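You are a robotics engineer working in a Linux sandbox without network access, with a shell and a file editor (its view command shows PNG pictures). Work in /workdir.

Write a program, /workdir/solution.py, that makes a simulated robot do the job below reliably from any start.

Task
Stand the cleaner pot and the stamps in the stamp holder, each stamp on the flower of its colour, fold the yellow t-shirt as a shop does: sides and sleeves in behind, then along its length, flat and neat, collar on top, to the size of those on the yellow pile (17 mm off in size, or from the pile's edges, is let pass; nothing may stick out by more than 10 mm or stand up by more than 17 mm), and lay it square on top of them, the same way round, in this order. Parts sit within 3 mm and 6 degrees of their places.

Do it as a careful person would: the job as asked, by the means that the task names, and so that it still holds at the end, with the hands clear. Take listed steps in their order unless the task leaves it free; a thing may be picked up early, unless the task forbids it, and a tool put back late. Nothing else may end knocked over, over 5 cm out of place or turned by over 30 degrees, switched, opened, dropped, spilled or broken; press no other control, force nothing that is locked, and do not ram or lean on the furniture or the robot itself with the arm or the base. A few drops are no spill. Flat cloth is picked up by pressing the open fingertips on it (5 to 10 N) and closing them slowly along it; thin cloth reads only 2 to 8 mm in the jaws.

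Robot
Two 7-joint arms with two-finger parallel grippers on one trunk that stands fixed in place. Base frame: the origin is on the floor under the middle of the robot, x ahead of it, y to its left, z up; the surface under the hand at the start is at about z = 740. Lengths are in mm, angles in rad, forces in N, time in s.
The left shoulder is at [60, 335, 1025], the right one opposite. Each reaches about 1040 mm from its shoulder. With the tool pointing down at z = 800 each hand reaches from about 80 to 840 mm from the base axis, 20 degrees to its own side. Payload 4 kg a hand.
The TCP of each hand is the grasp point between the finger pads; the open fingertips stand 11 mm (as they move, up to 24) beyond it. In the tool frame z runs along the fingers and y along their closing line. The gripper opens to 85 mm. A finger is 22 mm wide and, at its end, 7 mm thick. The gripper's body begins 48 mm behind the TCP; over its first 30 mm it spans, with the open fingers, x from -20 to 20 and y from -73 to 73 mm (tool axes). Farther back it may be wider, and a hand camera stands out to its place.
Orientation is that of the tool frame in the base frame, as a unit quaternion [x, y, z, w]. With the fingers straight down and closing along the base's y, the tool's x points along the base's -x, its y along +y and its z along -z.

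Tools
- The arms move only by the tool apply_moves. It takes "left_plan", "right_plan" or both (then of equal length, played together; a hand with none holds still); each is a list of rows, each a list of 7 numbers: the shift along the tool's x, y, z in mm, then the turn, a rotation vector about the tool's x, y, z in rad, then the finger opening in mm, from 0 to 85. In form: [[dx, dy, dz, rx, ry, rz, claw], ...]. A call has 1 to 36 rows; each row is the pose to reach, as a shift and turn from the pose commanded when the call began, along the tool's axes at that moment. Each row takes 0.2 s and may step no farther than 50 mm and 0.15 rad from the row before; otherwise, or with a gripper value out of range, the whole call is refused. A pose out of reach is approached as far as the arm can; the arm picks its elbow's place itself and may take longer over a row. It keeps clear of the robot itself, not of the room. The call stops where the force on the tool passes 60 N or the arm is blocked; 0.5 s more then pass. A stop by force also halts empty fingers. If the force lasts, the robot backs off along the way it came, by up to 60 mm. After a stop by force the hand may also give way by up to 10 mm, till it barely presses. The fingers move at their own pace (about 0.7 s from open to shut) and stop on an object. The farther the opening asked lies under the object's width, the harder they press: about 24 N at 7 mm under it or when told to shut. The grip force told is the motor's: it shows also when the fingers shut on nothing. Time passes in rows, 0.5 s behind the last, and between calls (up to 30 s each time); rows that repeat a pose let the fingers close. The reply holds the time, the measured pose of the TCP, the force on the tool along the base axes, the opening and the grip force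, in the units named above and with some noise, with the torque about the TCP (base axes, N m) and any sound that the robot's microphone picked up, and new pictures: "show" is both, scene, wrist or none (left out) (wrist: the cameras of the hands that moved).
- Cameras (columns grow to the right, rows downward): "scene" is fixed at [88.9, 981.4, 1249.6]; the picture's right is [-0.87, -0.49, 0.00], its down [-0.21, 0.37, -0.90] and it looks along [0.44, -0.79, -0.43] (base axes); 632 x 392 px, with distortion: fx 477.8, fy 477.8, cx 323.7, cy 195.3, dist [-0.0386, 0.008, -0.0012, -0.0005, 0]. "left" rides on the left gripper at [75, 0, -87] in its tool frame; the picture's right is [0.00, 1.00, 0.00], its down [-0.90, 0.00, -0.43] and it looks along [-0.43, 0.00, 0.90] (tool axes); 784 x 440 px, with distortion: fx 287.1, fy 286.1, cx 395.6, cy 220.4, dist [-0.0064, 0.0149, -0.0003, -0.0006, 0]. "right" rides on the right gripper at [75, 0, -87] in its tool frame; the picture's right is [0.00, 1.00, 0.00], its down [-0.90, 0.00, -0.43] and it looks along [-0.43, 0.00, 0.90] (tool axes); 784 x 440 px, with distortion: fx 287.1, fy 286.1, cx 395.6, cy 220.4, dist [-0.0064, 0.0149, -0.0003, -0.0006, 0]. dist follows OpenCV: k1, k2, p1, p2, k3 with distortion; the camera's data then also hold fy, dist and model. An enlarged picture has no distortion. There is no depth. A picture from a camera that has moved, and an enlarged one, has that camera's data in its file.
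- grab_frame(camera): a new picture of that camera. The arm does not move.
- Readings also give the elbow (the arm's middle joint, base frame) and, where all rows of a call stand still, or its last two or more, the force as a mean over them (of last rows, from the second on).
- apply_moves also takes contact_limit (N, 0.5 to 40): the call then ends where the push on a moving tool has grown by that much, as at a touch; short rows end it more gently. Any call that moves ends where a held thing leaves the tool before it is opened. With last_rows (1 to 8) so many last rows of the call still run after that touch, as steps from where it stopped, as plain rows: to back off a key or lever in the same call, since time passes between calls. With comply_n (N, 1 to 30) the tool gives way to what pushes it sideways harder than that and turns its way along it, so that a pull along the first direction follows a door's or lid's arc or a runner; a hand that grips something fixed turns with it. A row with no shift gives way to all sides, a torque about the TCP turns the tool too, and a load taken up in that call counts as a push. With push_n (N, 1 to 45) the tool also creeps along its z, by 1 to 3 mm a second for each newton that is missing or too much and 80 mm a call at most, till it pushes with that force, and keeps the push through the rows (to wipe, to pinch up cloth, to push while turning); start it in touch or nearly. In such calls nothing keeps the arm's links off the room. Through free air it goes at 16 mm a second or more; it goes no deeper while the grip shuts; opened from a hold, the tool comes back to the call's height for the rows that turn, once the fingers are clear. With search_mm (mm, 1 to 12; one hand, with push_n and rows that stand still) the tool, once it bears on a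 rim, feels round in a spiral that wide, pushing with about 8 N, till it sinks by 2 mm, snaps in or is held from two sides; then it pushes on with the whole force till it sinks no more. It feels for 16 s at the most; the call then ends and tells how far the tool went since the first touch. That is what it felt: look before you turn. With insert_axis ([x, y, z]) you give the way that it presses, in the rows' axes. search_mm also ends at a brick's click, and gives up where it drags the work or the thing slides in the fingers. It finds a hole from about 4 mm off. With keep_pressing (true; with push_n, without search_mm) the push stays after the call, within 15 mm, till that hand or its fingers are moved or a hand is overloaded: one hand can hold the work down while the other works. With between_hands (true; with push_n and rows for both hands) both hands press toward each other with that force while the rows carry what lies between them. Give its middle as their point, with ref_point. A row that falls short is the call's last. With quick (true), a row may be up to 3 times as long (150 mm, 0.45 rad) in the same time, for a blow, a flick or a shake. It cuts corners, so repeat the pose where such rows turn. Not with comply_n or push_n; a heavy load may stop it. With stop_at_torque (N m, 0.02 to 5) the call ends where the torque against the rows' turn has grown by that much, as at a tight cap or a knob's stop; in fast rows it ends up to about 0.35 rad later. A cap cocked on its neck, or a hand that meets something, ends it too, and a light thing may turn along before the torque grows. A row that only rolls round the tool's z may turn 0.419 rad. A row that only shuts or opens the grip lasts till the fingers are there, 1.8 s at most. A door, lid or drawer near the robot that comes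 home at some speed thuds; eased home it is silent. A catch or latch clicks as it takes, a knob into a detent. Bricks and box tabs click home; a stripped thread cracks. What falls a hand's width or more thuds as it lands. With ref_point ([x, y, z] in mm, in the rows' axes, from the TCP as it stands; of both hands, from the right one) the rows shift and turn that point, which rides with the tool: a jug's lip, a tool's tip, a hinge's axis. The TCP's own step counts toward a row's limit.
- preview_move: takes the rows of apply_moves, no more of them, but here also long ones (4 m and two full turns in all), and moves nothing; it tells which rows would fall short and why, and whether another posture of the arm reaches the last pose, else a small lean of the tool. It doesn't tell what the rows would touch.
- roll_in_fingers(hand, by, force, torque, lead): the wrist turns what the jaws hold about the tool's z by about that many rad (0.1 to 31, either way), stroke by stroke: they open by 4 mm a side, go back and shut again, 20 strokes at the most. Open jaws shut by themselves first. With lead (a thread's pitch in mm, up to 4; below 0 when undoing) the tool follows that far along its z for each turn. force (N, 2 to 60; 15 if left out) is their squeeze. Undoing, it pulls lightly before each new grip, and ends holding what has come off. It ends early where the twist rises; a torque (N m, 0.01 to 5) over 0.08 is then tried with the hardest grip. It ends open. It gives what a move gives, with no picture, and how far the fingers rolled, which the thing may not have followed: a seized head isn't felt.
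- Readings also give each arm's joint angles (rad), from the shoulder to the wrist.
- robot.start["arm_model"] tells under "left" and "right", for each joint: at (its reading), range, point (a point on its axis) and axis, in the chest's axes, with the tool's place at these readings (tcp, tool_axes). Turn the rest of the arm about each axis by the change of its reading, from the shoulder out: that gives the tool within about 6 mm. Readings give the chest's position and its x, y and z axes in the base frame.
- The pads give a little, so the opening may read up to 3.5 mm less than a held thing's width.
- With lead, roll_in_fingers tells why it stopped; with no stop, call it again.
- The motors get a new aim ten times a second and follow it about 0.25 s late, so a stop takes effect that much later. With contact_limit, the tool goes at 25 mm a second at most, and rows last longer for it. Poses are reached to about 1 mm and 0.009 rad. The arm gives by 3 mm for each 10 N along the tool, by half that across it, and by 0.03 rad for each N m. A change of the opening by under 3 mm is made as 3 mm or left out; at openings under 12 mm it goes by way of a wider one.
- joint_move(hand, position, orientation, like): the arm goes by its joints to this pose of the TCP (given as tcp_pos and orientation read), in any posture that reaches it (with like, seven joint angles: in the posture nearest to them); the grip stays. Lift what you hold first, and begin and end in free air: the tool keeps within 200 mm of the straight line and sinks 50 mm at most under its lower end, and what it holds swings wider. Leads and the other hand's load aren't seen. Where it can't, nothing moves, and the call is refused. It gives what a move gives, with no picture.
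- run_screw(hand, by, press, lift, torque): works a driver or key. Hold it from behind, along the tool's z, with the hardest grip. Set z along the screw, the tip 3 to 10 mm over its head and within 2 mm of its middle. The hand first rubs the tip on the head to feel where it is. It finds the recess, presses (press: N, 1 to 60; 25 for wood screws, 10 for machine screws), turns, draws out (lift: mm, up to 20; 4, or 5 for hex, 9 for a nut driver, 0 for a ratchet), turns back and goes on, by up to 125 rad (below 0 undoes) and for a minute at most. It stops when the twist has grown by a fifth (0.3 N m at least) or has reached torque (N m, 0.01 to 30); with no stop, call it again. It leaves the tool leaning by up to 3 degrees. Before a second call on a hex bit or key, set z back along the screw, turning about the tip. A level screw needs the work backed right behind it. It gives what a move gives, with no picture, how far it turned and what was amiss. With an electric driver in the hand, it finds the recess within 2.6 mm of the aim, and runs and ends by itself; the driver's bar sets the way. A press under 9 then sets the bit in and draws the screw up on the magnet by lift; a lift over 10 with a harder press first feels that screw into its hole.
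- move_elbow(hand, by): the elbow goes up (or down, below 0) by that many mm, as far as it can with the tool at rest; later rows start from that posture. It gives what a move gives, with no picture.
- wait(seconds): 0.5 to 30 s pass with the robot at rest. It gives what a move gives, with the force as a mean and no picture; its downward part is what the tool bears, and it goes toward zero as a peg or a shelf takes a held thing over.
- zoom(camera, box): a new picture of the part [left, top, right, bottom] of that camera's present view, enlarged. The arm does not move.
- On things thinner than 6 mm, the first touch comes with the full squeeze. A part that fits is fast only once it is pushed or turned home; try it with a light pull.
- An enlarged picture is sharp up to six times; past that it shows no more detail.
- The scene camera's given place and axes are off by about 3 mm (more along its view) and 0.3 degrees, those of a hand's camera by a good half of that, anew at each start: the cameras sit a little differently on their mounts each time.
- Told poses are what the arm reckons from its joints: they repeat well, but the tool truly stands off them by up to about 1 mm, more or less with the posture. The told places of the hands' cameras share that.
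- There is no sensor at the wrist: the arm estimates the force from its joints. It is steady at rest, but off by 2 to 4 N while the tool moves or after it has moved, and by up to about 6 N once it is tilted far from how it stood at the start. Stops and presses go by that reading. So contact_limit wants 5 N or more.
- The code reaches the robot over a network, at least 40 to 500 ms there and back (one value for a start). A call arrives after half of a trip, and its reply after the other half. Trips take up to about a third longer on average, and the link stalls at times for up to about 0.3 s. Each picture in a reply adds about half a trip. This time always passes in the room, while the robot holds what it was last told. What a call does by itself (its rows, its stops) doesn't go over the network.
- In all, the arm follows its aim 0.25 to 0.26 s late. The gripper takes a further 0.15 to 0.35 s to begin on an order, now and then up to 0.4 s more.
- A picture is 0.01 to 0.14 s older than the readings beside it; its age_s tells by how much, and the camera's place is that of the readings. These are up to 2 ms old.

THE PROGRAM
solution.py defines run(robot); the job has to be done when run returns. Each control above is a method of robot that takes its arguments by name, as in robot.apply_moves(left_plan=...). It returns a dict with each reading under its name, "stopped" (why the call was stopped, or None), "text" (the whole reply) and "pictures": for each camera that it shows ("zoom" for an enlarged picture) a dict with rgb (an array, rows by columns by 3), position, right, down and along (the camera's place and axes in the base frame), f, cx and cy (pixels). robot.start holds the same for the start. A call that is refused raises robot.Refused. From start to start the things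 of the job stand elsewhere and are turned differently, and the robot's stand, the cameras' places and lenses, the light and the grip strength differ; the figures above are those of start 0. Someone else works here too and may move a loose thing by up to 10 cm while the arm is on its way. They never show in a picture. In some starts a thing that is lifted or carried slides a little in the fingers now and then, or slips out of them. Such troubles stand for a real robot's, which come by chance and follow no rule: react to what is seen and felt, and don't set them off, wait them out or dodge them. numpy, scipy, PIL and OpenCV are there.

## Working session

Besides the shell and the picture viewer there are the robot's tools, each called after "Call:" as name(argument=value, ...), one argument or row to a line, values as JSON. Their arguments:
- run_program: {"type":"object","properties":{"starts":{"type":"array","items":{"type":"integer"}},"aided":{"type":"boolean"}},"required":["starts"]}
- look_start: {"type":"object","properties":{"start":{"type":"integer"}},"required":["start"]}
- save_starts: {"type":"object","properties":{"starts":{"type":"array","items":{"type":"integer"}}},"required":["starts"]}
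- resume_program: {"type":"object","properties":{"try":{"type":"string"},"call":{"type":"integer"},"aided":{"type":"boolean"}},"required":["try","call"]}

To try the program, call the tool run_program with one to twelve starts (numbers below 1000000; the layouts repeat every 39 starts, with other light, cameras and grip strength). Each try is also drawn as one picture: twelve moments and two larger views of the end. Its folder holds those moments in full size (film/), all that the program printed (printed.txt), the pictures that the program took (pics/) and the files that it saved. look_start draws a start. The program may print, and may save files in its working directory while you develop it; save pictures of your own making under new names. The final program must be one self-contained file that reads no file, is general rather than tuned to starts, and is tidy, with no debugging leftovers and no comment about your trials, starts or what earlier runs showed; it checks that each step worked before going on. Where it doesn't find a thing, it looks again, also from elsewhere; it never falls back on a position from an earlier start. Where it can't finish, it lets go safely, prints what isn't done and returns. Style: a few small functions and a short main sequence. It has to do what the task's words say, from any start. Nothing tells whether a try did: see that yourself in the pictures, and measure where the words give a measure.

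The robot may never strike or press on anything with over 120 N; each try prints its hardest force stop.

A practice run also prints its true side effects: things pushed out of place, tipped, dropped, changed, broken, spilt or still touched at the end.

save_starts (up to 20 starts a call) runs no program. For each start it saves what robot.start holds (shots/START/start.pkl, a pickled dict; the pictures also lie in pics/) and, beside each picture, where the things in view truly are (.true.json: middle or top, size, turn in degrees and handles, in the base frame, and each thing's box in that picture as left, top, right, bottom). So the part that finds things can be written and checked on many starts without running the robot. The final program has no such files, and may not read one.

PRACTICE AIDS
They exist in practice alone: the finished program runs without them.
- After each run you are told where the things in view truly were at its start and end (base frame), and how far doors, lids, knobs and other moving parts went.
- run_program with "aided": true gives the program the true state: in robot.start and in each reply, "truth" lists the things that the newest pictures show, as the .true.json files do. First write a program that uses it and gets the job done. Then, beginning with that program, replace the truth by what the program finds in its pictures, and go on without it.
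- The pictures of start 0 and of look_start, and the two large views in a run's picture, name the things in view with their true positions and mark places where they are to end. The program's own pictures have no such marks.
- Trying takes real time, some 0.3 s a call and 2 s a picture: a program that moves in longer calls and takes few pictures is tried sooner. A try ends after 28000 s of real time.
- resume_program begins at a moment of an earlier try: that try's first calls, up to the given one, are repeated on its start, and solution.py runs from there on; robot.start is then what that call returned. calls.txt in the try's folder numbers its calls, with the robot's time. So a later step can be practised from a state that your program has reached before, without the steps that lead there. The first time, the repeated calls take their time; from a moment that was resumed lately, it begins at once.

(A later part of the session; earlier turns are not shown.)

View /workdir/viz/a.png

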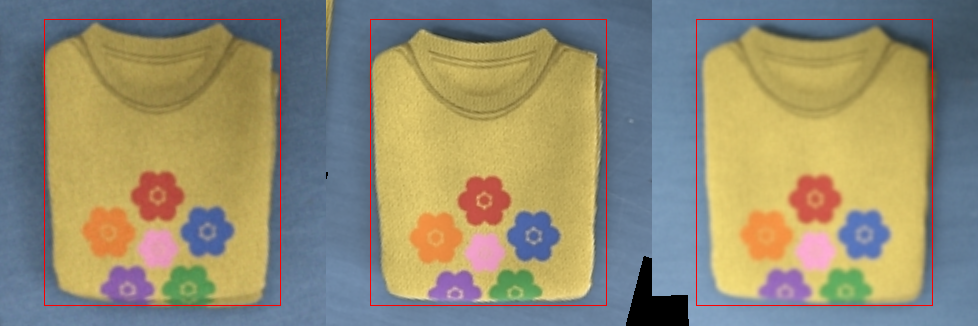

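```bash
cd /workdir; ls; ls dev; wc dev/*.py
```

```text
__pycache__
dev
log.txt
pics
runs
shots
solution.py
start0
viz
base.py
c1.py
common.py
dbg.py
e1.py
e2.py
e3.py
e4.py
e5.py
e6.py
e7.py
e8.py
layouts.json
lib.py
log.txt
mock.py
piles.py
plan0.py
s1.py
s2.py
sheet.py
start7.py
t1.py
t2.py
t3.py
tags.py
tv.py
var.txt
vis.py
  198  1156  8403 dev/base.py
   31   107  2095 dev/c1.py
   37    90  1804 dev/common.py
   38   208  1715 dev/dbg.py
   16    45   748 dev/e1.py
   27   258  1769 dev/e2.py
   60   681  3708 dev/e3.py
   99  1280  6742 dev/e4.py
  109  1170  7241 dev/e5.py
   32   363  2076 dev/e6.py
  106  1242  7320 dev/e7.py
  101  1191  7382 dev/e8.py
  177   960  7532 dev/lib.py
   35   133  2164 dev/mock.py
   20    50  1115 dev/piles.py
   13    33   554 dev/plan0.py
   79   817  5881 dev/s1.py
   76   930  6595 dev/s2.py
   17    69  1143 dev/sheet.py
    1   188  1606 dev/start7.py
   29   139  2088 dev/t1.py
   11    33   829 dev/t2.py
   18    70  1718 dev/t3.py
   18    74  1151 dev/tags.py
   13    68   974 dev/tv.py
  216  1410 11198 dev/vis.py
 1577 12765 95551 total
```

```bash
cd /workdir; cat dev/lib.py; cat dev/dbg.py
```

```text
import cv2
import numpy as np
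from scipy.optimize import least_squares
from scipy.spatial.transform import Rotation

HANDS = ("left", "right")
Z = np.array([0.0, 0.0, 1.0])
DOWN = Rotation.from_quat([0, 1, 0, 0])
FINGER, WRIST = 24.0, 309.0
UPPER_ARM, FOREARM = 420.8, 314.3


def heading(angle):
    return np.array([np.cos(np.radians(angle)), np.sin(np.radians(angle)), 0.0])


def bearing(v):
    return np.degrees(np.arctan2(v[1], v[0]))


def wrap(angle, period=360):
    return (angle + period / 2) % period - period / 2


def ease(t):
    t = np.clip(t, 0, 1)
    return t * t * (3 - 2 * t)


def steps(n):
    return np.arange(1, n + 1) / n


def pose(tip, yaw, claw, tilt=(0, 0)):
    """Fingertip place, tilt (the way the fingers point off the vertical, degrees), yaw (0: camera at -x) and opening."""
    return np.r_[tip, tilt[0], tilt[1], yaw, claw].astype(float)


def turn_of(p):
    return Rotation.from_rotvec(np.radians([p[4], -p[3], 0])) * Rotation.from_euler("z", p[5], degrees=True) * DOWN


def axis_of(p):
    angle = np.radians(np.hypot(p[3], p[4]))
    return np.r_[np.radians(p[3:5]) * np.sinc(angle / np.pi), -np.cos(angle)]


def tcp_of(p):
    return p[:3] - FINGER * axis_of(p)


class Arm:
    def __init__(self, start, hand):
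        m = start["arm_model"][hand]
        self.hand, self.side = hand, 1 if hand == "left" else -1
        self.at, self.limit = np.array(m["at"]), np.array(m["range"])
        self.point, self.axis = np.array(m["point"]) + start["chest position"], np.array(m["axis"])
        self.tcp, self.axes = np.array(m["tcp"]) + start["chest position"], np.array(m["tool_axes"]).T
        self.shoulder = self.point[1]

    def forward(self, q):
        turns = Rotation.from_rotvec(self.axis * (q - self.at)[:, None]).as_matrix()
        r, t, joints = np.eye(3), np.zeros(3), []
        for turn, p in zip(turns, self.point):
            joints.append(r @ p + t)
            t = t + r @ (p - turn @ p)
            r = r @ turn
        return r @ self.tcp + t, r @ self.axes, np.array(joints)

    def wrist(self, p):
        return p[:3] - (WRIST + FINGER) * axis_of(p)

    def middle_yaw(self, p):
        return bearing(self.wrist(p) - self.shoulder) + 180

    def posture(self, p, swivel=15.0):
        """Joint angles for a pose, with the elbow up and a little outward."""
        want = turn_of(p).as_matrix()
        along = self.wrist(p) - self.shoulder
        out = heading(bearing(along) + 90 * self.side)
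        up = np.cross(along / np.linalg.norm(along), out) * self.side
        normal = out * np.cos(np.radians(swivel)) - up * np.sin(np.radians(swivel))

        def miss(q):
            tcp, axes, joints = self.forward(q)
            return np.r_[tcp - tcp_of(p), 200 * (axes - want).ravel(), 0.03 * (joints[3] - joints[1]) @ normal]
        low, high = self.limit[:, 0] + 0.06, self.limit[:, 1] - 0.06
        low[3] = 0.25
        roll = -self.side * np.radians(wrap(p[5] - self.middle_yaw(p)))
        seed = np.clip([-np.radians(bearing(along)) * self.side, 0.7, 0, 1.2, 0, 1.2, roll], low + 0.01, high - 0.01)
        return least_squares(miss, seed, bounds=(low, high), max_nfev=40).x

    def strain(self, p):
        """How far a pose lies outside the arm's comfortable range; not above 0 within it."""
        along, axis = self.wrist(p) - self.shoulder, axis_of(p)
        d, out = np.linalg.norm(along), heading(bearing(along))
        slope = np.arccos(np.clip((d * d + FOREARM ** 2 - UPPER_ARM ** 2) / (2 * d * FOREARM), -1, 1)) - np.arcsin(along[2] / d)
        bend = np.arccos(np.clip((out * np.cos(slope) - Z * np.sin(slope)) @ axis, -1, 1))
        pitch = np.arctan2(-axis[2], axis @ out) - slope
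        return max(d - 715, 275 - d, 300 * (bend - 1.9), 300 * (0.2 - pitch))

    def eased(self, p, way=None):
        """The pose with the least extra tilt (along way, else along the arm) that the arm reaches well."""
        way = heading(bearing(p[:3] - self.shoulder)) if way is None else way
        tilts = sorted(np.arange(-60, 61, 1.0), key=abs)
        best, least = p, np.inf
        for tilt in tilts:
            q = p + np.r_[0, 0, 0, tilt * way[:2], 0, 0]
            strain = self.strain(q)
            if strain <= 0:
                return q
            if strain < least:
                best, least = q, strain
        return best


class Rig:
    def __init__(self, robot, start=None):
        self.robot, self.read = robot, dict(robot.start)
        self.arms = {h: Arm(start or robot.start, h) for h in HANDS}
        self.claw = {h: float(np.clip(self.read[h + "_width"], 0, 85)) for h in HANDS}

    def take(self, reply):
        self.read.update(reply)
        return reply

    def width(self, hand):
        return self.read[hand + "_width"]

    def force(self, hand):
        return np.array(self.read[hand + "_ft_force"])

    def at(self, hand):
        turn = Rotation.from_quat(self.read[hand + "_orientation"])
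        z, arm = turn.apply(Z), self.arms[hand]
        tilt = heading(bearing(z)) * np.degrees(np.arccos(np.clip(-z[2], -1, 1)))
        x = (Rotation.from_rotvec(np.radians([-tilt[1], tilt[0], 0])) * turn).apply([-1, 0, 0])
        p = pose(self.read[hand + "_tcp_pos"] + FINGER * z, bearing(x), self.claw[hand], tilt)
        near = arm.middle_yaw(p) - arm.side * np.degrees(self.read[hand + "_joint angles"][6])
        p[5] = near + wrap(p[5] - near)
        return p

    def rows(self, hand, poses):
        back = Rotation.from_quat(self.read[hand + "_orientation"]).inv()
        return [np.r_[back.apply(tcp_of(p) - self.read[hand + "_tcp_pos"]), (back * turn_of(p)).as_rotvec(), p[6]].tolist() for p in poses]

    def go(self, ways, step=46.0, **options):
        """Takes the hands through their lists of poses, together. False if they were stopped or fell short."""
        ways = {h: np.atleast_2d(w) for h, w in ways.items()}
        tracks = {h: [self.at(h)] for h in ways}
        for i in range(max(map(len, ways.values()))):
            legs = {h: (tracks[h][-1], w[min(i, len(w) - 1)]) for h, w in ways.items()}
            n = max(max(np.linalg.norm(tcp_of(b) - tcp_of(a)) / step, np.linalg.norm((b - a)[3:6]) / 7.5) for a, b in legs.values())
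            for h, (a, b) in legs.items():
                tracks[h] += [np.r_[(a + (b - a) * t)[:6], b[6]] for t in steps(max(1, int(np.ceil(n))))]
        for i in range(1, len(next(iter(tracks.values()))), 36):
            reply = self.take(self.robot.apply_moves(**{h + "_plan": self.rows(h, t[i:i + 36]) for h, t in tracks.items()}, **options))
            self.claw.update({h: t[i:i + 36][-1][6] for h, t in tracks.items()})
            if reply["stopped"] or "out of reach" in reply["text"]:
                note(reply)
                return False
        return True

    def jump(self, hand, p):
        self.take(self.robot.joint_move(hand=hand, position=tcp_of(p).tolist(), orientation=turn_of(p).as_quat().tolist(),
                                        like=self.arms[hand].posture(p).tolist()))


def project(cam, pts):
    d = np.asarray(pts, float) - cam["position"]
    z = np.maximum(d @ cam["along"], 1e-3)
    x, y = d @ cam["right"] / z, d @ cam["down"] / z
    k1, k2, p1, p2, k3 = cam.get("dist", np.zeros(5))
    r2 = np.minimum(x * x + y * y, 4.0)
    s = 1 + r2 * (k1 + r2 * (k2 + r2 * k3))
    return np.stack([cam["cx"] + cam["f"] * (x * s + 2 * p1 * x * y + p2 * (r2 + 2 * x * x)),
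                     cam["cy"] + cam.get("fy", cam["f"]) * (y * s + p1 * (r2 + 2 * y * y) + 2 * p2 * x * y)], -1)

import time
T0 = time.time()
np.set_printoptions(precision=1, suppress=True, linewidth=200)
_p = print
_log = open('log.txt', 'w')
def print(*a, **k):
    _p(*a, file=_log); _log.flush()
def note(reply):
    print('  !!', reply['stopped'], [l[:260] for l in reply['text'].split('\n') if 'out of reach' in l])
def snap(g, c, r=300):
    if not hasattr(g, 'scene'): g.scene = g.robot.start["pictures"].get("scene") or g.robot.grab_frame(camera="scene")["pictures"]["scene"]
    cam = g.scene
    m = project(cam, c); k = r * cam["f"] / np.linalg.norm(np.asarray(c) - cam["position"])
    h, w = cam["rgb"].shape[:2]
    box = [int(max(0, m[0] - k)), int(max(0, m[1] - k * .62)), int(min(w, m[0] + k)), int(min(h, m[1] + k * .62))]
    return g.robot.zoom(camera="scene", box=box)
def say(g, tag):
    print(f"{tag} t={g.read['time']} real={time.time()-T0:.0f}", *(f"{h[0]}: {g.at(h)[:6]} f{g.force(h)[2]} w{g.width(h)} q{np.array(g.read[h+'_joint angles'])[[2,4,5,6]]}" for h in HANDS))
def shirt_truth(rep):
    t = [t for t in rep.get("truth", []) if t["name"] == "yellow t-shirt"]
    return t[0] if t else None
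def st(rep, tag):
    t = shirt_truth(rep)
    if t:
        c = np.array(t['corners'])[:, :2]
        print(tag, 'top', t['top_z'], 'sides', np.linalg.norm(c - np.roll(c, 1, 0), axis=1), 'c', t['corners'], 'own', t['own_corners'], 'neck', t.get('neck'))
    return t

def up(p, dz, claw=None):
    q = p + np.r_[0, 0, dz, 0, 0, 0, 0]
    if claw is not None: q[6] = claw
    return q
def counter():
    try:
        n = int(open('/workdir/dev/var.txt').read()); open('/workdir/dev/var.txt', 'w').write(str(n + 1)); return n
    except Exception as e:
        _p('no counter', repr(e)[:80]); return 0
```

```bash
cd /workdir; cat dev/vis.py
```

```text
TABLE = 740.0
TABLE_COLOUR = np.array([95, 120, 145]) / 255
HUES = dict(red=1, orange=24, green=133, blue=220, purple=268, pink=329)
VIVID = dict(red=(0.4, 0.25), orange=(0.62, 0.38), green=(0.25, 0.15), blue=(0.5, 0.3), purple=(0.25, 0.15), pink=(0.15, 0.1))


class Place:
    """A point and a heading: u runs along the heading, v to its left."""

    def __init__(self, origin, angle=0.0):
        self.origin, self.angle = np.array(origin, float), float(angle)

    def __call__(self, u=0.0, v=0.0, z=0.0):
        return self.origin + np.multiply.outer(u, heading(self.angle)) + np.multiply.outer(v, heading(self.angle + 90)) + np.multiply.outer(z, Z)

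    def local(self, points):
        return (np.asarray(points) - self.origin) @ np.stack([heading(self.angle), heading(self.angle + 90)], 1)

    def moved(self, u=0.0, v=0.0, z=0.0, turn=0.0):
        return Place(self(u, v, z), self.angle + turn)


def box(length, width):
    return np.array([(1, 1), (1, -1), (-1, -1), (-1, 1)]) * (length / 2, width / 2)


def disc(radius):
    return radius * np.array([heading(a)[:2] for a in range(0, 360, 15)])


def solid(*slices):
    return np.vstack([np.c_[shape, np.full(len(shape), z)] for z, shape in slices])


def white_balance(rgb):
    """Gains that give the table, the bluest large thing in view, its usual colour."""
    pixels = rgb[:len(rgb) * 4 // 7].reshape(-1, 3) + 4.0
    pixels = pixels[pixels.sum(1) > 130]
    blueness = pixels[:, 2] / pixels[:, 0]
    return TABLE_COLOUR / np.median(pixels[blueness > np.percentile(blueness, 70)], 0)


def exposed(rgb, gain):
    """The gains scaled so that the table has its usual brightness in this picture."""
    colours = Colours((rgb[::4, ::4] * gain).astype(np.float32))
    return gain * TABLE_COLOUR[2] / np.median(colours.val[colours.bare]) if colours.bare.mean() > 0.03 else gain


def sample(cam, pixels):
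    return cv2.remap(cam["rgb"].astype(np.float32), pixels.astype(np.float32), None, cv2.INTER_LINEAR) * cam["gain"].astype(np.float32)


class Colours:
    def __init__(self, rgb):
        self.hue, self.sat, self.val = np.moveaxis(cv2.cvtColor(rgb, cv2.COLOR_RGB2HSV), -1, 0)
        self.bare = self.near(211, 24) & (self.sat > 0.2) & (self.sat < 0.5) & (self.val > 0.2)
        self.yellow = self.near(50, 13) & (self.sat > 0.33)
        self.brown = self.near(18, 22) & (self.sat > 0.2) & (self.val < 0.55)

    def near(self, hue, within):
        return np.abs(wrap(self.hue - hue)) < within

    def coloured(self, name):
        vivid = (self.sat > VIVID[name][0]) | (self.sat * self.val > VIVID[name][1])
        return self.near(HUES[name] + (8 if name == "blue" else 0), 12 if name in ("red", "orange", "blue") else 22) & vivid & (self.val > 0.2)


class Plan(Colours):
    """A picture laid flat on the level plane through a place; rows run along its u, columns along its v."""

    def __init__(self, cam, place, half, grain):
        self.place, self.grain = place, grain
        self.u, self.v = np.meshgrid(*(np.arange(-h, h + grain / 2, grain) for h in half), indexing="ij")
        points = place(self.u, self.v)
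        pixels = project(cam, points)
        rays = (points - cam["position"]) @ np.stack([cam["right"], cam["down"], cam["along"]], 1)
        between_fingers = (np.abs(rays[..., 0]) < (cam["claw"] / 270 - 0.01) * rays[..., 2]) & (rays[..., 1] < 0.5 * rays[..., 2])
        self.seen = np.all((pixels >= 0) & (pixels <= np.array(cam["rgb"].shape[1::-1]) - 1), -1) & ((rays[..., 1] < 0.13 * rays[..., 2]) | between_fingers)
        self.rgb = sample(cam, pixels) * self.seen[..., None]
        super().__init__(self.rgb)

    def cloth(self):
        printed = np.any([self.coloured(c) for c in HUES], 0) | self.near(HUES["blue"] + 8, 10)
        return self.yellow & (self.val > 0.2) | printed & (self.share(self.yellow, disc(30)) > 0.2)

    def share(self, mask, outline, angle=0.0, rim=0.0):
        """For each point, the share of an outline laid there (with rim: of a band around it) that the mask fills."""
        n = int((np.hypot(*outline.T).max() + rim) / self.grain) + 2
        corners = Place((0, 0, 0), angle)(*outline.T)[:, 1::-1] / self.grain + n
        kernel = cv2.fillPoly(np.zeros((2 * n + 1,) * 2, np.uint8), [np.round(corners * 16).astype(np.int32)], 1, shift=4)
        if rim:
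            away = cv2.distanceTransform(1 - kernel, cv2.DIST_L2, 5) * self.grain
            kernel = (away > rim / 2) & (away <= rim)
        return cv2.filter2D(mask.astype(np.float32), -1, kernel.astype(np.float32) / kernel.sum(), borderType=cv2.BORDER_CONSTANT)

    def peak(self, score, angle=0.0):
        i = np.unravel_index(np.argmax(score), score.shape)
        return float(score[i]), self.place.moved(self.u[i], self.v[i], turn=angle)

    def match(self, mask, outline, angles, rim):
        """The place where the mask fills the outline best and least of what lies around it, and a score up to 1."""
        peaks = [self.peak(self.share(mask, outline, a) - self.share(mask, outline, a, rim), a) for a in angles]
        return max(peaks, key=lambda peak: peak[0])


def fit_outline(cam, corners, place, reach, any_height=False):
    """Shifts and turns a convex solid until its outline meets the edges against the table. Gives the share that does."""
    for span in reach * np.array([1, 1, 0.5, 0.5, 0.25, 0.25]):
        ring = corners[cv2.convexHull(project(cam, place(*corners.T)).astype(np.float32), returnPoints=False).ravel()]
        along = np.r_[0, np.cumsum(np.linalg.norm(np.roll(ring, -1, 0) - ring, axis=1))]
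        points, ahead = (np.stack([np.interp(along[-1] * steps(160) + d, along[:-1], c, period=along[-1]) for c in ring.T]) for d in (0, 0.1))
        pixels = project(cam, place(*points))
        normal = (project(cam, place(*ahead)) - pixels)[:, ::-1] * (1, -1)
        normal /= np.linalg.norm(normal, axis=1, keepdims=True)
        scale = cam["f"] / ((place.origin - cam["position"]) @ cam["along"])
        offsets = np.arange(-span * scale - 4, span * scale + 4, 0.5)
        line = cv2.blur(sample(cam, pixels[:, None] + offsets[:, None] * normal[:, None]), (3, 1))
        bare, warm = Colours(line).bare, np.log((line[..., 0] + 0.03) / (line[..., 2] + 0.03))
        if corners is POT:
            edge = np.linalg.norm(line[:, 8:-2] - line[:, 2:-8], axis=2) * bare[:, 10:]
        else:
            edge = (warm[:, 2:-8] - warm[:, 8:-2]) * (warm[:, :-10] > 0.15) * np.where(bare, 0.3, 0.15 * (warm < 0))[:, 10:]
        crest = np.maximum(edge - 0.7 * edge.max(1, keepdims=True), 0) * (np.abs(np.arange(edge.shape[1]) - edge.argmax(1)[:, None]) < 8)
        miss, found = crest @ offsets[5:-5] / (crest.sum(1) + 1e-9) / scale, edge.max(1) > 0.04
        slopes = np.stack([((project(cam, place.moved(*step)(*points)) - pixels) * normal).sum(1) / scale for step in np.diag([1, 1, any_height, 1])], 1)
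        fit = least_squares(lambda x: np.r_[(slopes @ x - miss)[found], 0.05 * x], np.zeros(4), loss="cauchy", f_scale=span / 5)
        place = place.moved(*fit.x)
    return float(np.mean(found & (np.abs(slopes @ fit.x - miss) < 0.8))), place


HOLDER = solid((0, box(190, 184)), (22, box(190, 184)))
BLOCK = solid((0.5, box(31, 39)), (2, box(32, 40)), (15, box(32, 40)), (16, box(30, 38)))
POT = solid((0.5, disc(19.5)), (46, disc(20.5)), (57.5, disc(20.5)))
POCKETS = [(u, v) for u in (0, -65) for v in (57.5, 0, -57.5)]


def on_table(place):
    return Place(np.r_[place.origin[:2], TABLE], place.angle)


def whole_table(cam, height, grain):
    return Plan(cam, Place((650, cam["position"][1], TABLE + height)), (500, 600), grain)


def spot_holder(cam):
    plan = whole_table(cam, 20, 4)
    score, place = plan.match(plan.brown, box(190, 184), range(-45, 45, 5), 30)
    return on_table(place) if score > 0.5 else None


def spot_stamp(cam, colour, holder):
    plan = whole_table(cam, 42, 2)
    knob, there = plan.coloured(colour), holder.local(plan.place(plan.u, plan.v))
    wood = plan.near(27, 12) & (plan.sat > 0.3)
    alone = (plan.share(plan.bare, disc(30), rim=30) > 0.25) & (plan.share(wood, disc(26)) > 0.1)
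    score, place = plan.peak((plan.share(knob, disc(12)) - 0.5 * plan.share(knob, disc(12), rim=18)) * alone * (np.abs(there).max(-1) > 88) * (there[..., 0] < 120))
    return on_table(place) if score > 0.3 else None


def spot_pot(cam, holder, near=None):
    plan = Plan(cam, near.moved(z=35), (70, 70), 1) if near else whole_table(cam, 35, 2)
    grey = plan.seen & (plan.sat < 0.21)
    alone = plan.share(plan.bare | plan.yellow, disc(30), rim=30) > 0.4
    there = holder.local(plan.place(plan.u, plan.v))
    alone &= (there[..., 0] < 100) | (there[..., 1] < -340)
    lidded = plan.share(grey & (plan.val < 0.5), disc(30)) > 0.12
    score, place = plan.peak((plan.share(grey, disc(25)) - plan.share(grey, disc(25), rim=30)) * alone * lidded)
    return on_table(place) if score > 0.35 else None


def knob_share(cam, place, colour):
    plan = Plan(cam, place.moved(z=46), (9, 9), 0.5)
    return plan.coloured(colour).mean()


def fit_stamp(cam, near):
    return max((fit_outline(cam, BLOCK, near.moved(turn=a), 10) for a in range(0, 180, 30)), key=lambda fit: fit[0])


SHIRT = np.array([(0, 166), (260, 166), (248, 205), (342, 260), (408, 140), (450, 53), (435, 0)])
SHIRT = np.vstack([SHIRT, SHIRT[-2::-1] * (1, -1)]) - (232, 0)
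PRINT = dict(red=(42, 0), pink=(0, 0), orange=(13, 40), blue=(13, -40))


def fit_shirt(cam, near=None):
    plan = Plan(cam, near.moved(z=4), (300, 320), 1.5) if near else whole_table(cam, 4, 5)
    score, place = plan.match(plan.cloth(), SHIRT, np.arange(-5, 5.1, 0.5) if near else range(-180, 180, 6), 24)
    return on_table(place) if score > (0.85 if near else 0.55) else None


def fit_print(plan, angles):
    """The place of the flower print, at its middle flower and heading for the collar, and a score up to 1."""
    flowers = {c: plan.near(HUES[c], 16) & (plan.sat > 0.12) & (plan.share(plan.yellow, disc(45)) > 0.2) for c in PRINT}
    return max((plan.peak(sum(plan.share(flowers[c], disc(19) + at, a) for c, at in PRINT.items()) / len(PRINT), a) for a in angles), key=lambda peak: peak[0])


class Cloth:
    """The piece of cloth that lies at a point of a plan, as points in the plan's axes."""

    def __init__(self, plan, at, apart=None):
        mask = plan.cloth() if apart is None else plan.cloth() & ~apart
        rims = cv2.findContours(cv2.morphologyEx(mask.astype(np.uint8), cv2.MORPH_OPEN, np.ones((3, 3))), cv2.RETR_EXTERNAL, cv2.CHAIN_APPROX_NONE)[0]
        self.mask = np.zeros(mask.shape, np.uint8)
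        cv2.drawContours(self.mask, sorted(rims, key=cv2.contourArea)[-1:], -1, 1, -1)
        self.points = np.c_[plan.u[self.mask > 0], plan.v[self.mask > 0]] + at
        self.area = len(self.points) * plan.grain ** 2

    def corner(self, u, v):
        return self.points[np.argsort(self.points @ (u, v))[-5:]].mean(0)

    def span(self, axis, at, band=8):
        """The least and greatest coordinate along an axis, where the other one is at."""
        values = self.points[np.abs(self.points[:, 1 - axis] - at) <= band, axis]
        return np.percentile(values, (0.5, 99.5)) if len(values) else np.full(2, np.nan)
```

```bash
cd /workdir; cat dev/s2.py; cat dev/e8.py
```

```text
KEY = {(481, 552): 0, (507, 486): 1, (515, 358): 2, (510, 365): 3, (521, 349): 4, (427, 498): 5, (468, 276): 36, (477, 474): 7, (455, 396): 8, (472, 436): 9, (483, 480): 10, (541, 317): 11, (502, 209): 12, (469, 417): 13, (516, 264): 14, (512, 467): 15, (470, 337): 16, (485, 245): 17, (484, 399): 18, (478, 333): 19, (561, 529): 20, (515, 357): 21, (556, 505): 22, (505, 200): 23, (439, 321): 24, (425, 430): 25, (465, 283): 26, (465, 281): 27, (431, 332): 28, (487, 394): 29, (471, 272): 30, (478, 406): 31, (476, 409): 32, (462, 347): 33, (461, 289): 34, (462, 286): 35, (419, 467): 37, (500, 545): 38}

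import pickle
REC = []
def rec(tag, r):
    for k, p in r['pictures'].items():
        REC.append(dict(tag=tag, cam=p, truth=r.get('truth'), read={k: v for k, v in r.items() if k.startswith(('left', 'right'))}))
    pickle.dump(REC, open('rec.pkl', 'wb'))
    return r
def find(r, name): return next((t for t in r['truth'] if t['name'].startswith(name)), None)
def closeup(g, hand, c, r, tag):
    turn = Rotation.from_quat(g.read[hand + '_orientation']); c0 = g.robot.start['pictures'][hand]
    t0 = Rotation.from_quat(g.robot.start[hand + '_orientation']); d = turn * t0.inv()
    cam = dict(c0, position=g.read[hand + '_tcp_pos'] + d.apply(np.array(c0['position']) - g.robot.start[hand + '_tcp_pos']), **{k: d.apply(c0[k]) for k in ('right', 'down', 'along')})
    m = project(cam, c); k = r * cam['f'] / ((np.asarray(c) - cam['position']) @ cam['along'])
    box = np.clip([m[0] - k, m[1] - k, m[0] + k, m[1] + k], 0, [784, 440, 784, 440]).astype(int).tolist()
    return rec(tag, g.robot.zoom(camera=hand, box=box))

def layout(robot): return KEY[min(KEY, key=lambda k: np.linalg.norm(np.array(k) - robot.start['left_tcp_pos'][:2]))]
def grip_pose(xy, z, yaw, t, claw):
    p = pose(np.r_[xy[:2], z + 12], yaw, claw, t * heading(yaw + 180)); p[:3] += 12 * axis_of(p); return p
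def lean_for(arm, ends):
    def worst(t): return [min((max(0, *(arm.strain(grip_pose(p, p[2] + dz, y, t, 0)) for dz in (0, 50))), i, y) for i, y in enumerate(ys)) for p, ys in ends]
    t = min(sorted(np.arange(-30, 46., 2), key=abs), key=lambda t: max(w[0] for w in worst(t)))
    return t, [w[2] for w in worst(t)]
def around(arm, p): return bearing(p[:2] - arm.shoulder[:2]) + 180 + np.array([0, 30, -30, 60, -60, 90, -90])
def seat(g, p, off, tag):
    q = p + np.r_[off[0], off[1], 0, 0, 0, off[2], 0]
    g.go(dict(left=[up(q, 30), up(q, 12), up(q, 12)])); a = g.at('left'); t0 = g.read['time']
    r = g.take(g.robot.apply_moves(left_plan=[[0] * 7] * 2, push_n=8, search_mm=4, insert_axis=turn_of(p).inv().apply(-Z).tolist()))
    print(tag, 'off', off, 'hover', (a - q)[:6], 'end', (g.at('left') - p)[:6], 'dt', round(g.read['time'] - t0, 1), r['stopped'], [l[:200] for l in r['text'].split('\n') if 'search' in l or 'touch' in l][:1])
def stamps(g):
    robot = g.robot; L, R = g.arms['left'], g.arms['right']; rng = np.random.default_rng(layout(robot))
    for h, y in (('left', 335), ('right', -335)):
        g.jump(h, g.arms[h].eased(pose([500, y, 1070], 180, 85, (25, 0))))
    rl = rec('survey', robot.grab_frame(camera='left')); rr = rec('survey', robot.grab_frame(camera='right'))
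    T = {t['name']: t for r in (robot.start, rl, rr) for t in r['truth']}
    pile = max((t for t in rr['truth'] if 'folded' in t['name']), key=lambda t: t['centre'][2])
    hc = np.array(T['stamp holder']['centre'], float); ha = T['stamp holder']['yaw'] + 90
    H = lambda a, b, z: np.r_[(hc + a * heading(ha) + b * heading(ha + 90))[:2], z]
    pot = np.array(T['cleaner pot']['centre'], float); xs, ys = T['yellow t-shirt']['centre'][:2]
    others = np.array([t['centre'][:2] for n, t in T.items() if 'fabric' in n])
    cands = [np.array([xs + a, ys + b]) for a in range(-230, -60, 10) for b in (-1, 1) for b in [b * 205 + (a * .16)]]
    spot = max(cands, key=lambda c: min(np.linalg.norm(others - c, axis=1).min(), np.abs(pile['centre'][:2] - c).max() - 100, 110) - max(0, max(np.linalg.norm(c - a.shoulder[:2]) for a in (L, R)) - 700))
    zp = 772; spot = np.r_[spot, zp]; pot[2] = zp
    t, (ya, yb) = lean_for(R, [(pot, around(R, pot)), (spot, around(R, spot))]); print('lean', t, ya, yb)
    g.go(dict(right=R.eased(up(grip_pose(pot, zp, ya, t, 70), 100)))); r = closeup(g, 'right', pot, 70, 'pot')
    pot = np.array(find(r, 'cleaner')['centre'], float); a, b = grip_pose(pot, zp, ya, t, 70), grip_pose(spot, zp, yb, t, 0)
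    g.go(dict(right=[up(a, 45), a, up(a, 0, 0), up(a, 0, 0)]))
    g.go(dict(right=[up(a, 45, 0), R.eased(up(a, 110, 0)), R.eased(up(b, 110)), up(b, 45), up(b, 8)]))
    g.go(dict(right=up(b, -4)), contact_limit=8); p = g.at('right')
    g.go(dict(right=[up(p, 0, 70), up(p, 0, 70), up(p, 45, 70), R.eased(up(p, 110, 70)), R.eased(pose([480, -335, 950], 180, 85))]))
    place = H(62, 0, zp + 13)
    t, (ya, yb) = lean_for(L, [(spot, around(L, spot)), (place, [180])]); print('lean', t, ya, yb)
    g.go(dict(left=L.eased(up(grip_pose(spot, zp, ya, t, 70), 100)))); r = closeup(g, 'left', spot, 70, 'pot2')
    pot = np.array(find(r, 'cleaner')['centre'], float); a = grip_pose(pot, zp, ya, t, 70); b = grip_pose(place, place[2], yb, t, 0)
    g.go(dict(left=[up(a, 45), a, up(a, 0, 0), up(a, 0, 0)]))
    g.go(dict(left=[up(a, 45, 0), L.eased(up(a, 100, 0)), L.eased(up(b, 90))]))
    seat(g, b, rng.integers(-2, 3, 3), 'pot'); p = g.at('left')
    g.go(dict(left=[up(p, 0, 60), up(p, 0, 60), up(p, 45, 60), L.eased(up(p, 80, 60))]))
    for name, (pa, pb) in dict(purple=(0, 57.3), pink=(0, 0), orange=(0, -57.3), red=(-65, 57.3), blue=(-65, 0), green=(-65, -57.3)).items():
        s = T[name + ' fabric stamp']; place = H(pa, pb, 776)
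        for k in range(2):
            c = np.r_[s['centre'][:2], 763.]
            t, (ya, yb) = lean_for(L, [(c, [180 + wrap(s['yaw'] + 90, 180)]), (place, [180 + ha])])
            a, b = grip_pose(c, 763, ya, t, 45), grip_pose(place, 776, yb, t, 0)
            if k == 0:
                g.go(dict(left=L.eased(up(a, 75)))); r = closeup(g, 'left', c, 55, 'stamp ' + name); s = find(r, name) or s
        g.go(dict(left=[up(a, 45), a, up(a, 0, 0), up(a, 0, 0)]))
        g.go(dict(left=[up(a, 80, 0), up(b, 67)]))
        seat(g, b, rng.integers(-2, 3, 3), name); p = g.at('left')
        g.go(dict(left=[up(p, 0, 36), up(p, 0, 36), up(p, 65, 36)]))
    g.go(dict(left=L.eased(pose(H(-22, 0, 900), 180, 85, (25, 0))))); r = closeup(g, 'left', H(0, 0, 762), 125, 'end')
    print('placed', [(t['name'][:4], t['centre'][2], t.get('tilt')) for t in r['truth'] if 'fabric' in t['name'] or 'pot' in t['name']])
    return T, pile

# op2 variants: (closing direction, inset along u, inset across, opening)
VAR = {0:('u',14,8,22), 5:('v',14,6,28), 7:('d',10,10,26), 2:('u',10,12,20), 13:('v',12,12,22), 15:('d',6,6,30), 23:('u',16,4,28), 24:('u',14,8,22), 37:('u',18,12,28), 31:('v',16,0,36)}
def pinch(g, tgt, force=7, over=8, hold=5):
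    if not g.go({h: [np.r_[p[:3] - k * axis_of(p), p[3:]] for k in (over + 30, over + 10, over)] for h, p in tgt.items()}): return False
    w = next(iter(tgt.values()))[6]
    cl = [w] * hold + [w * .72, 12, 0, 0]
    r = g.take(g.robot.apply_moves(**{h + '_plan': [[0, 0, 0, 0, 0, 0, float(c)] for c in cl] for h in tgt}, push_n=force))
    g.claw.update({h: 0 for h in tgt}); print('pinch', *((g.width(h), (g.at(h) - p)[:3]) for h, p in tgt.items()), r['stopped'], 'real', round(time.time() - T0))
    return min(g.width(h) for h in tgt) > 1

def letgo(g, hands, w=18):
    at = {h: g.at(h) for h in hands}
    g.go({h: [np.r_[p[:3] - k * axis_of(p), p[3:6], w] for k in (0, 6, 25)] + [g.arms[h].eased(np.r_[p[:3] - 25 * axis_of(p) + 50 * Z, p[3:6], w])] for h, p in at.items()})

def run(robot):
    g = Rig(robot); L, R = g.arms['left'], g.arms['right']
    n = layout(robot); var = VAR.get(n, VAR[0]); print('var', n, var)
    T, pile = stamps(g)
    pc = np.r_[pile['centre'][:2], 776]; pa = pile['yaw'] + 90; print('pile', pc, pa)
    tr = T['yellow t-shirt']; xs, ys = tr['centre'][:2]
    c = np.array(tr['own_corners']); o = (c[0] + c[1]) / 2; o[2] = 740
    a0 = bearing(c[0] - c[1]) - 90
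    def frame(o, a): return lambda u, w, z=0: o + u * heading(a) + w * heading(a + 90) + z * Z
    def path(ws, **k): return g.go({h: [w[h] for w in ws] for h in ws[0]}, **k)
    def look(hand, c, high, tag, yaw=180):
        other = HANDS[hand == 'left']; arm = g.arms[other]; f = heading(yaw - 180)
        g.go({other: arm.eased(pose([470, arm.side * 480, 960], np.clip(g.at(other)[5], 130, 230), 30))})
        g.go({hand: g.arms[hand].eased(pose(c - 21 * f + (high - 132) * Z, yaw, 85, 25 * f))})
        return shirt_truth(rec(tag, robot.grab_frame(camera=hand)))
    S0 = frame(o, a0); h = -90; U, V = heading(h), heading(h + 90)
    gap = (T['stamp holder']['centre'][1] - 95, pc[1] + 115)
    o1 = np.array([max(480, xs - 150), min(gap[0] - 45, max(gap[1] + 465, 170)), 740.]); S = frame(o1, h); print('strip at', o1)
    local = lambda c: np.stack([(np.array(c) - o1) @ U, (np.array(c) - o1) @ V], 1)
    tgt = dict(right=R.eased(pose(S0(398, 92), a0 + 180, 28), heading(a0)), left=L.eased(pose(S0(22, 92), a0 + 180, 28), heading(a0)))
    g.go(dict(left=L.eased(up(tgt['left'], 170))))
    g.go(dict(right=R.eased(up(tgt['right'], 120)), left=L.eased(up(tgt['left'], 80))))
    if not pinch(g, tgt): return
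    def bar(m, a, t=0):
        return {k: g.arms[k].eased(pose(m + s * 188 * heading(a), a + 180, 0, t * heading(a + 90))) for k, s in (('left', -1), ('right', 1))}
    ws = [bar(S0(210, 92 - 60 * ease(t), 4 + 376 * ease(.1 + .9 * t)), a0) for t in steps(12)]
    m0, m1 = S0(210, 32, 380), S(210, 270, 380)
    ws += [bar(m0 + (m1 - m0) * ease(t), a0 + (h - a0) * ease(t), 35 * ease(t)) for t in steps(18)]
    ws += [bar(m1, h, 35)] * 3
    ws += [bar(S(210, w, z), h, 35) for w, z in [(272, 362), (270, 348), (262, 335), (244, 320), (219, 300)]] + [bar(S(210, 219 - 290 * t, 300 - 284 * t), h, 35) for t in steps(12)] + [bar(S(210, -91, 12), h, 35)]
    ok = path(ws); say(g, 'laid1')
    if not ok: return
    letgo(g, HANDS)
    tr = look('right', S(240, 0), 380, 'down'); loc = local(tr['own_corners']); print('down', loc.ravel(), 'corners', local(tr['corners']).ravel(), tr['top_z'])
    way, iu, iv, w = var
    yaws = dict(u=(180, 180), v=(90, 90), d=(135, 150))[way]
    hem = loc[1] + [iu, -iv]; cuff = loc[2] + (-iu * np.array([.9, .45]) * .3 - (iv + 8) * np.array([0, 1.]))
    we = loc[1, 1] - 65.5
    tgt = {k: g.arms[k].eased(pose(S(*p), y, w), heading(y + 180)) for k, p, y in zip(HANDS, (hem, cuff), yaws)}
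    if R.strain(tgt['right']) > 0: tgt['right'] = R.eased(pose(S(*cuff), 180, w), heading(0))
    path([{k: g.arms[k].eased(up(p, 150)) for k, p in tgt.items()}])
    if not pinch(g, tgt): return
    def arc(w0, w1, t, h, z1): return (w0 + w1) / 2 + (w0 - w1) / 2 * np.cos(np.pi * t), 3 + (z1 - 3) * t + h * np.sin(np.pi * t)
    ws = [{k: g.arms[k].eased(pose(S(p[0], *arc(p[1], 2 * we - p[1] + 27, t, .8 * (p[1] - we - 12), z1)), tgt[k][5], 0, tgt[k][3:5] * (1 - ease(t * 1.3)) + 40 * ease(t * 1.3) * V[:2]))
           for k, p, z1 in zip(HANDS, (hem, cuff), (12, 18))} for t in steps(14)]
    ok = path(ws); say(g, 'laid2')
    if not ok: return
    letgo(g, HANDS)
    tr = look('right', S(225, -50), 290, 'strip'); loc = local(tr['corners']); print('strip', loc.ravel(), tr['top_z']); snap(g, S(220, 0), 260)
    wc = loc[:, 1].mean(); u0 = np.sort(loc[:, 0])[:2].mean()
    def two(c, a, half, claw=0, t=0, pinching=False):
        out = {}
        for k, s in (('left', 1), ('right', -1)):
            arm, p = g.arms[k], c + s * half * heading(a + 90)
            f = ease(a / 90)
            out[k] = arm.eased(pose(p, a + 180, claw, (t - s * 10 * f) * heading(a) - s * 12 * (1 - f) * heading(a + 90)), heading(a) if pinching else None)
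        return out
    tgt = two(S(u0 + 405, wc), 90, 68, 34, pinching=True)
    g.go(dict(right=R.eased(up(tgt['right'], 130))))
    path([{k: g.arms[k].eased(up(p, 130)) for k, p in tgt.items()}])
    if not pinch(g, tgt, over=18, hold=7): return
    ws = [two(S(u0 + arc(405, 27, t, 80, 24)[0], wc, arc(405, 27, t, 80, 24)[1]), 90, 68, 0, -15 * ease(t * 1.5)) for t in steps(18)]
    ok = path(ws); say(g, 'laid3')
    if not ok: return
    letgo(g, HANDS)
    tr = look('left', S(u0 + 105, wc - 30), 260, 'packet'); loc = local(tr['corners']); print('packet', loc.ravel(), tr['top_z']); snap(g, S(110, wc), 170)
    uf = np.sort(loc[:, 0])[2:].mean(); wc = loc[:, 1].mean(); ug = u0 + 28; d = uf - ug; hf = 70
    tgt = two(S(ug, wc), 90, hf, 40, pinching=True)
    g.go(dict(left=L.eased(up(tgt['left'], 130))))
    path([{k: g.arms[k].eased(up(p, 130)) for k, p in tgt.items()}])
    if not pinch(g, tgt, 9, over=32, hold=10): return
    corner = pc + 62 * heading(pa) + hf * heading(pa + 90)
    delta = max(0, np.linalg.norm((corner - L.shoulder)[:2]) - 910) * heading(pa - 45); print('delta', delta, 'd', d)
    P = frame(pc - delta, pa)
    ws = [two(S(uf - 15 - (d - 15) * np.cos(t * np.pi / 2), wc, 10 + 255 * np.sin(t * np.pi / 2)), 90, hf) for t in steps(9)]
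    a, b = S(uf - 15, wc, 265), P(-100, 0, 229)
    ws += [two(a + (b - a) * ease(t), 90 + (pa - 90) * ease(t), hf) for t in steps(20)]
    ok = path(ws + ws[-1:] * 2); snap(g, P(-100, 0, 110), 240); say(g, 'hang')
    ok = ok and path([two(P(-100 + (d - 20) * np.sin(t * np.pi / 2) ** 1.3, 0, 18 + (d - 10) * max(0, np.cos(t * np.pi / 2)) ** 1.3), pa, hf) for t in steps(12)]); say(g, 'laid4')
    if delta.any():
        letgo(g, ['left'], 24); p = g.at('right')
        g.go(dict(right=[R.eased(p + np.r_[delta * t, 0, 0, 0, 0]) for t in steps(8)]))
    letgo(g, ['right'] if delta.any() else HANDS, 24)
    g.go(dict(left=L.eased(pose([450, 100, 980], 180, 30))))
    t = look('right', pc - 30 * heading(pa), 250, 'final', pa + 180); snap(g, pc, 180)
    if t: print('onpile', np.stack([(np.array(t['corners']) - pc) @ heading(pa), (np.array(t['corners']) - pc) @ heading(pa + 90)], 1).ravel(), t['top_z'])
```

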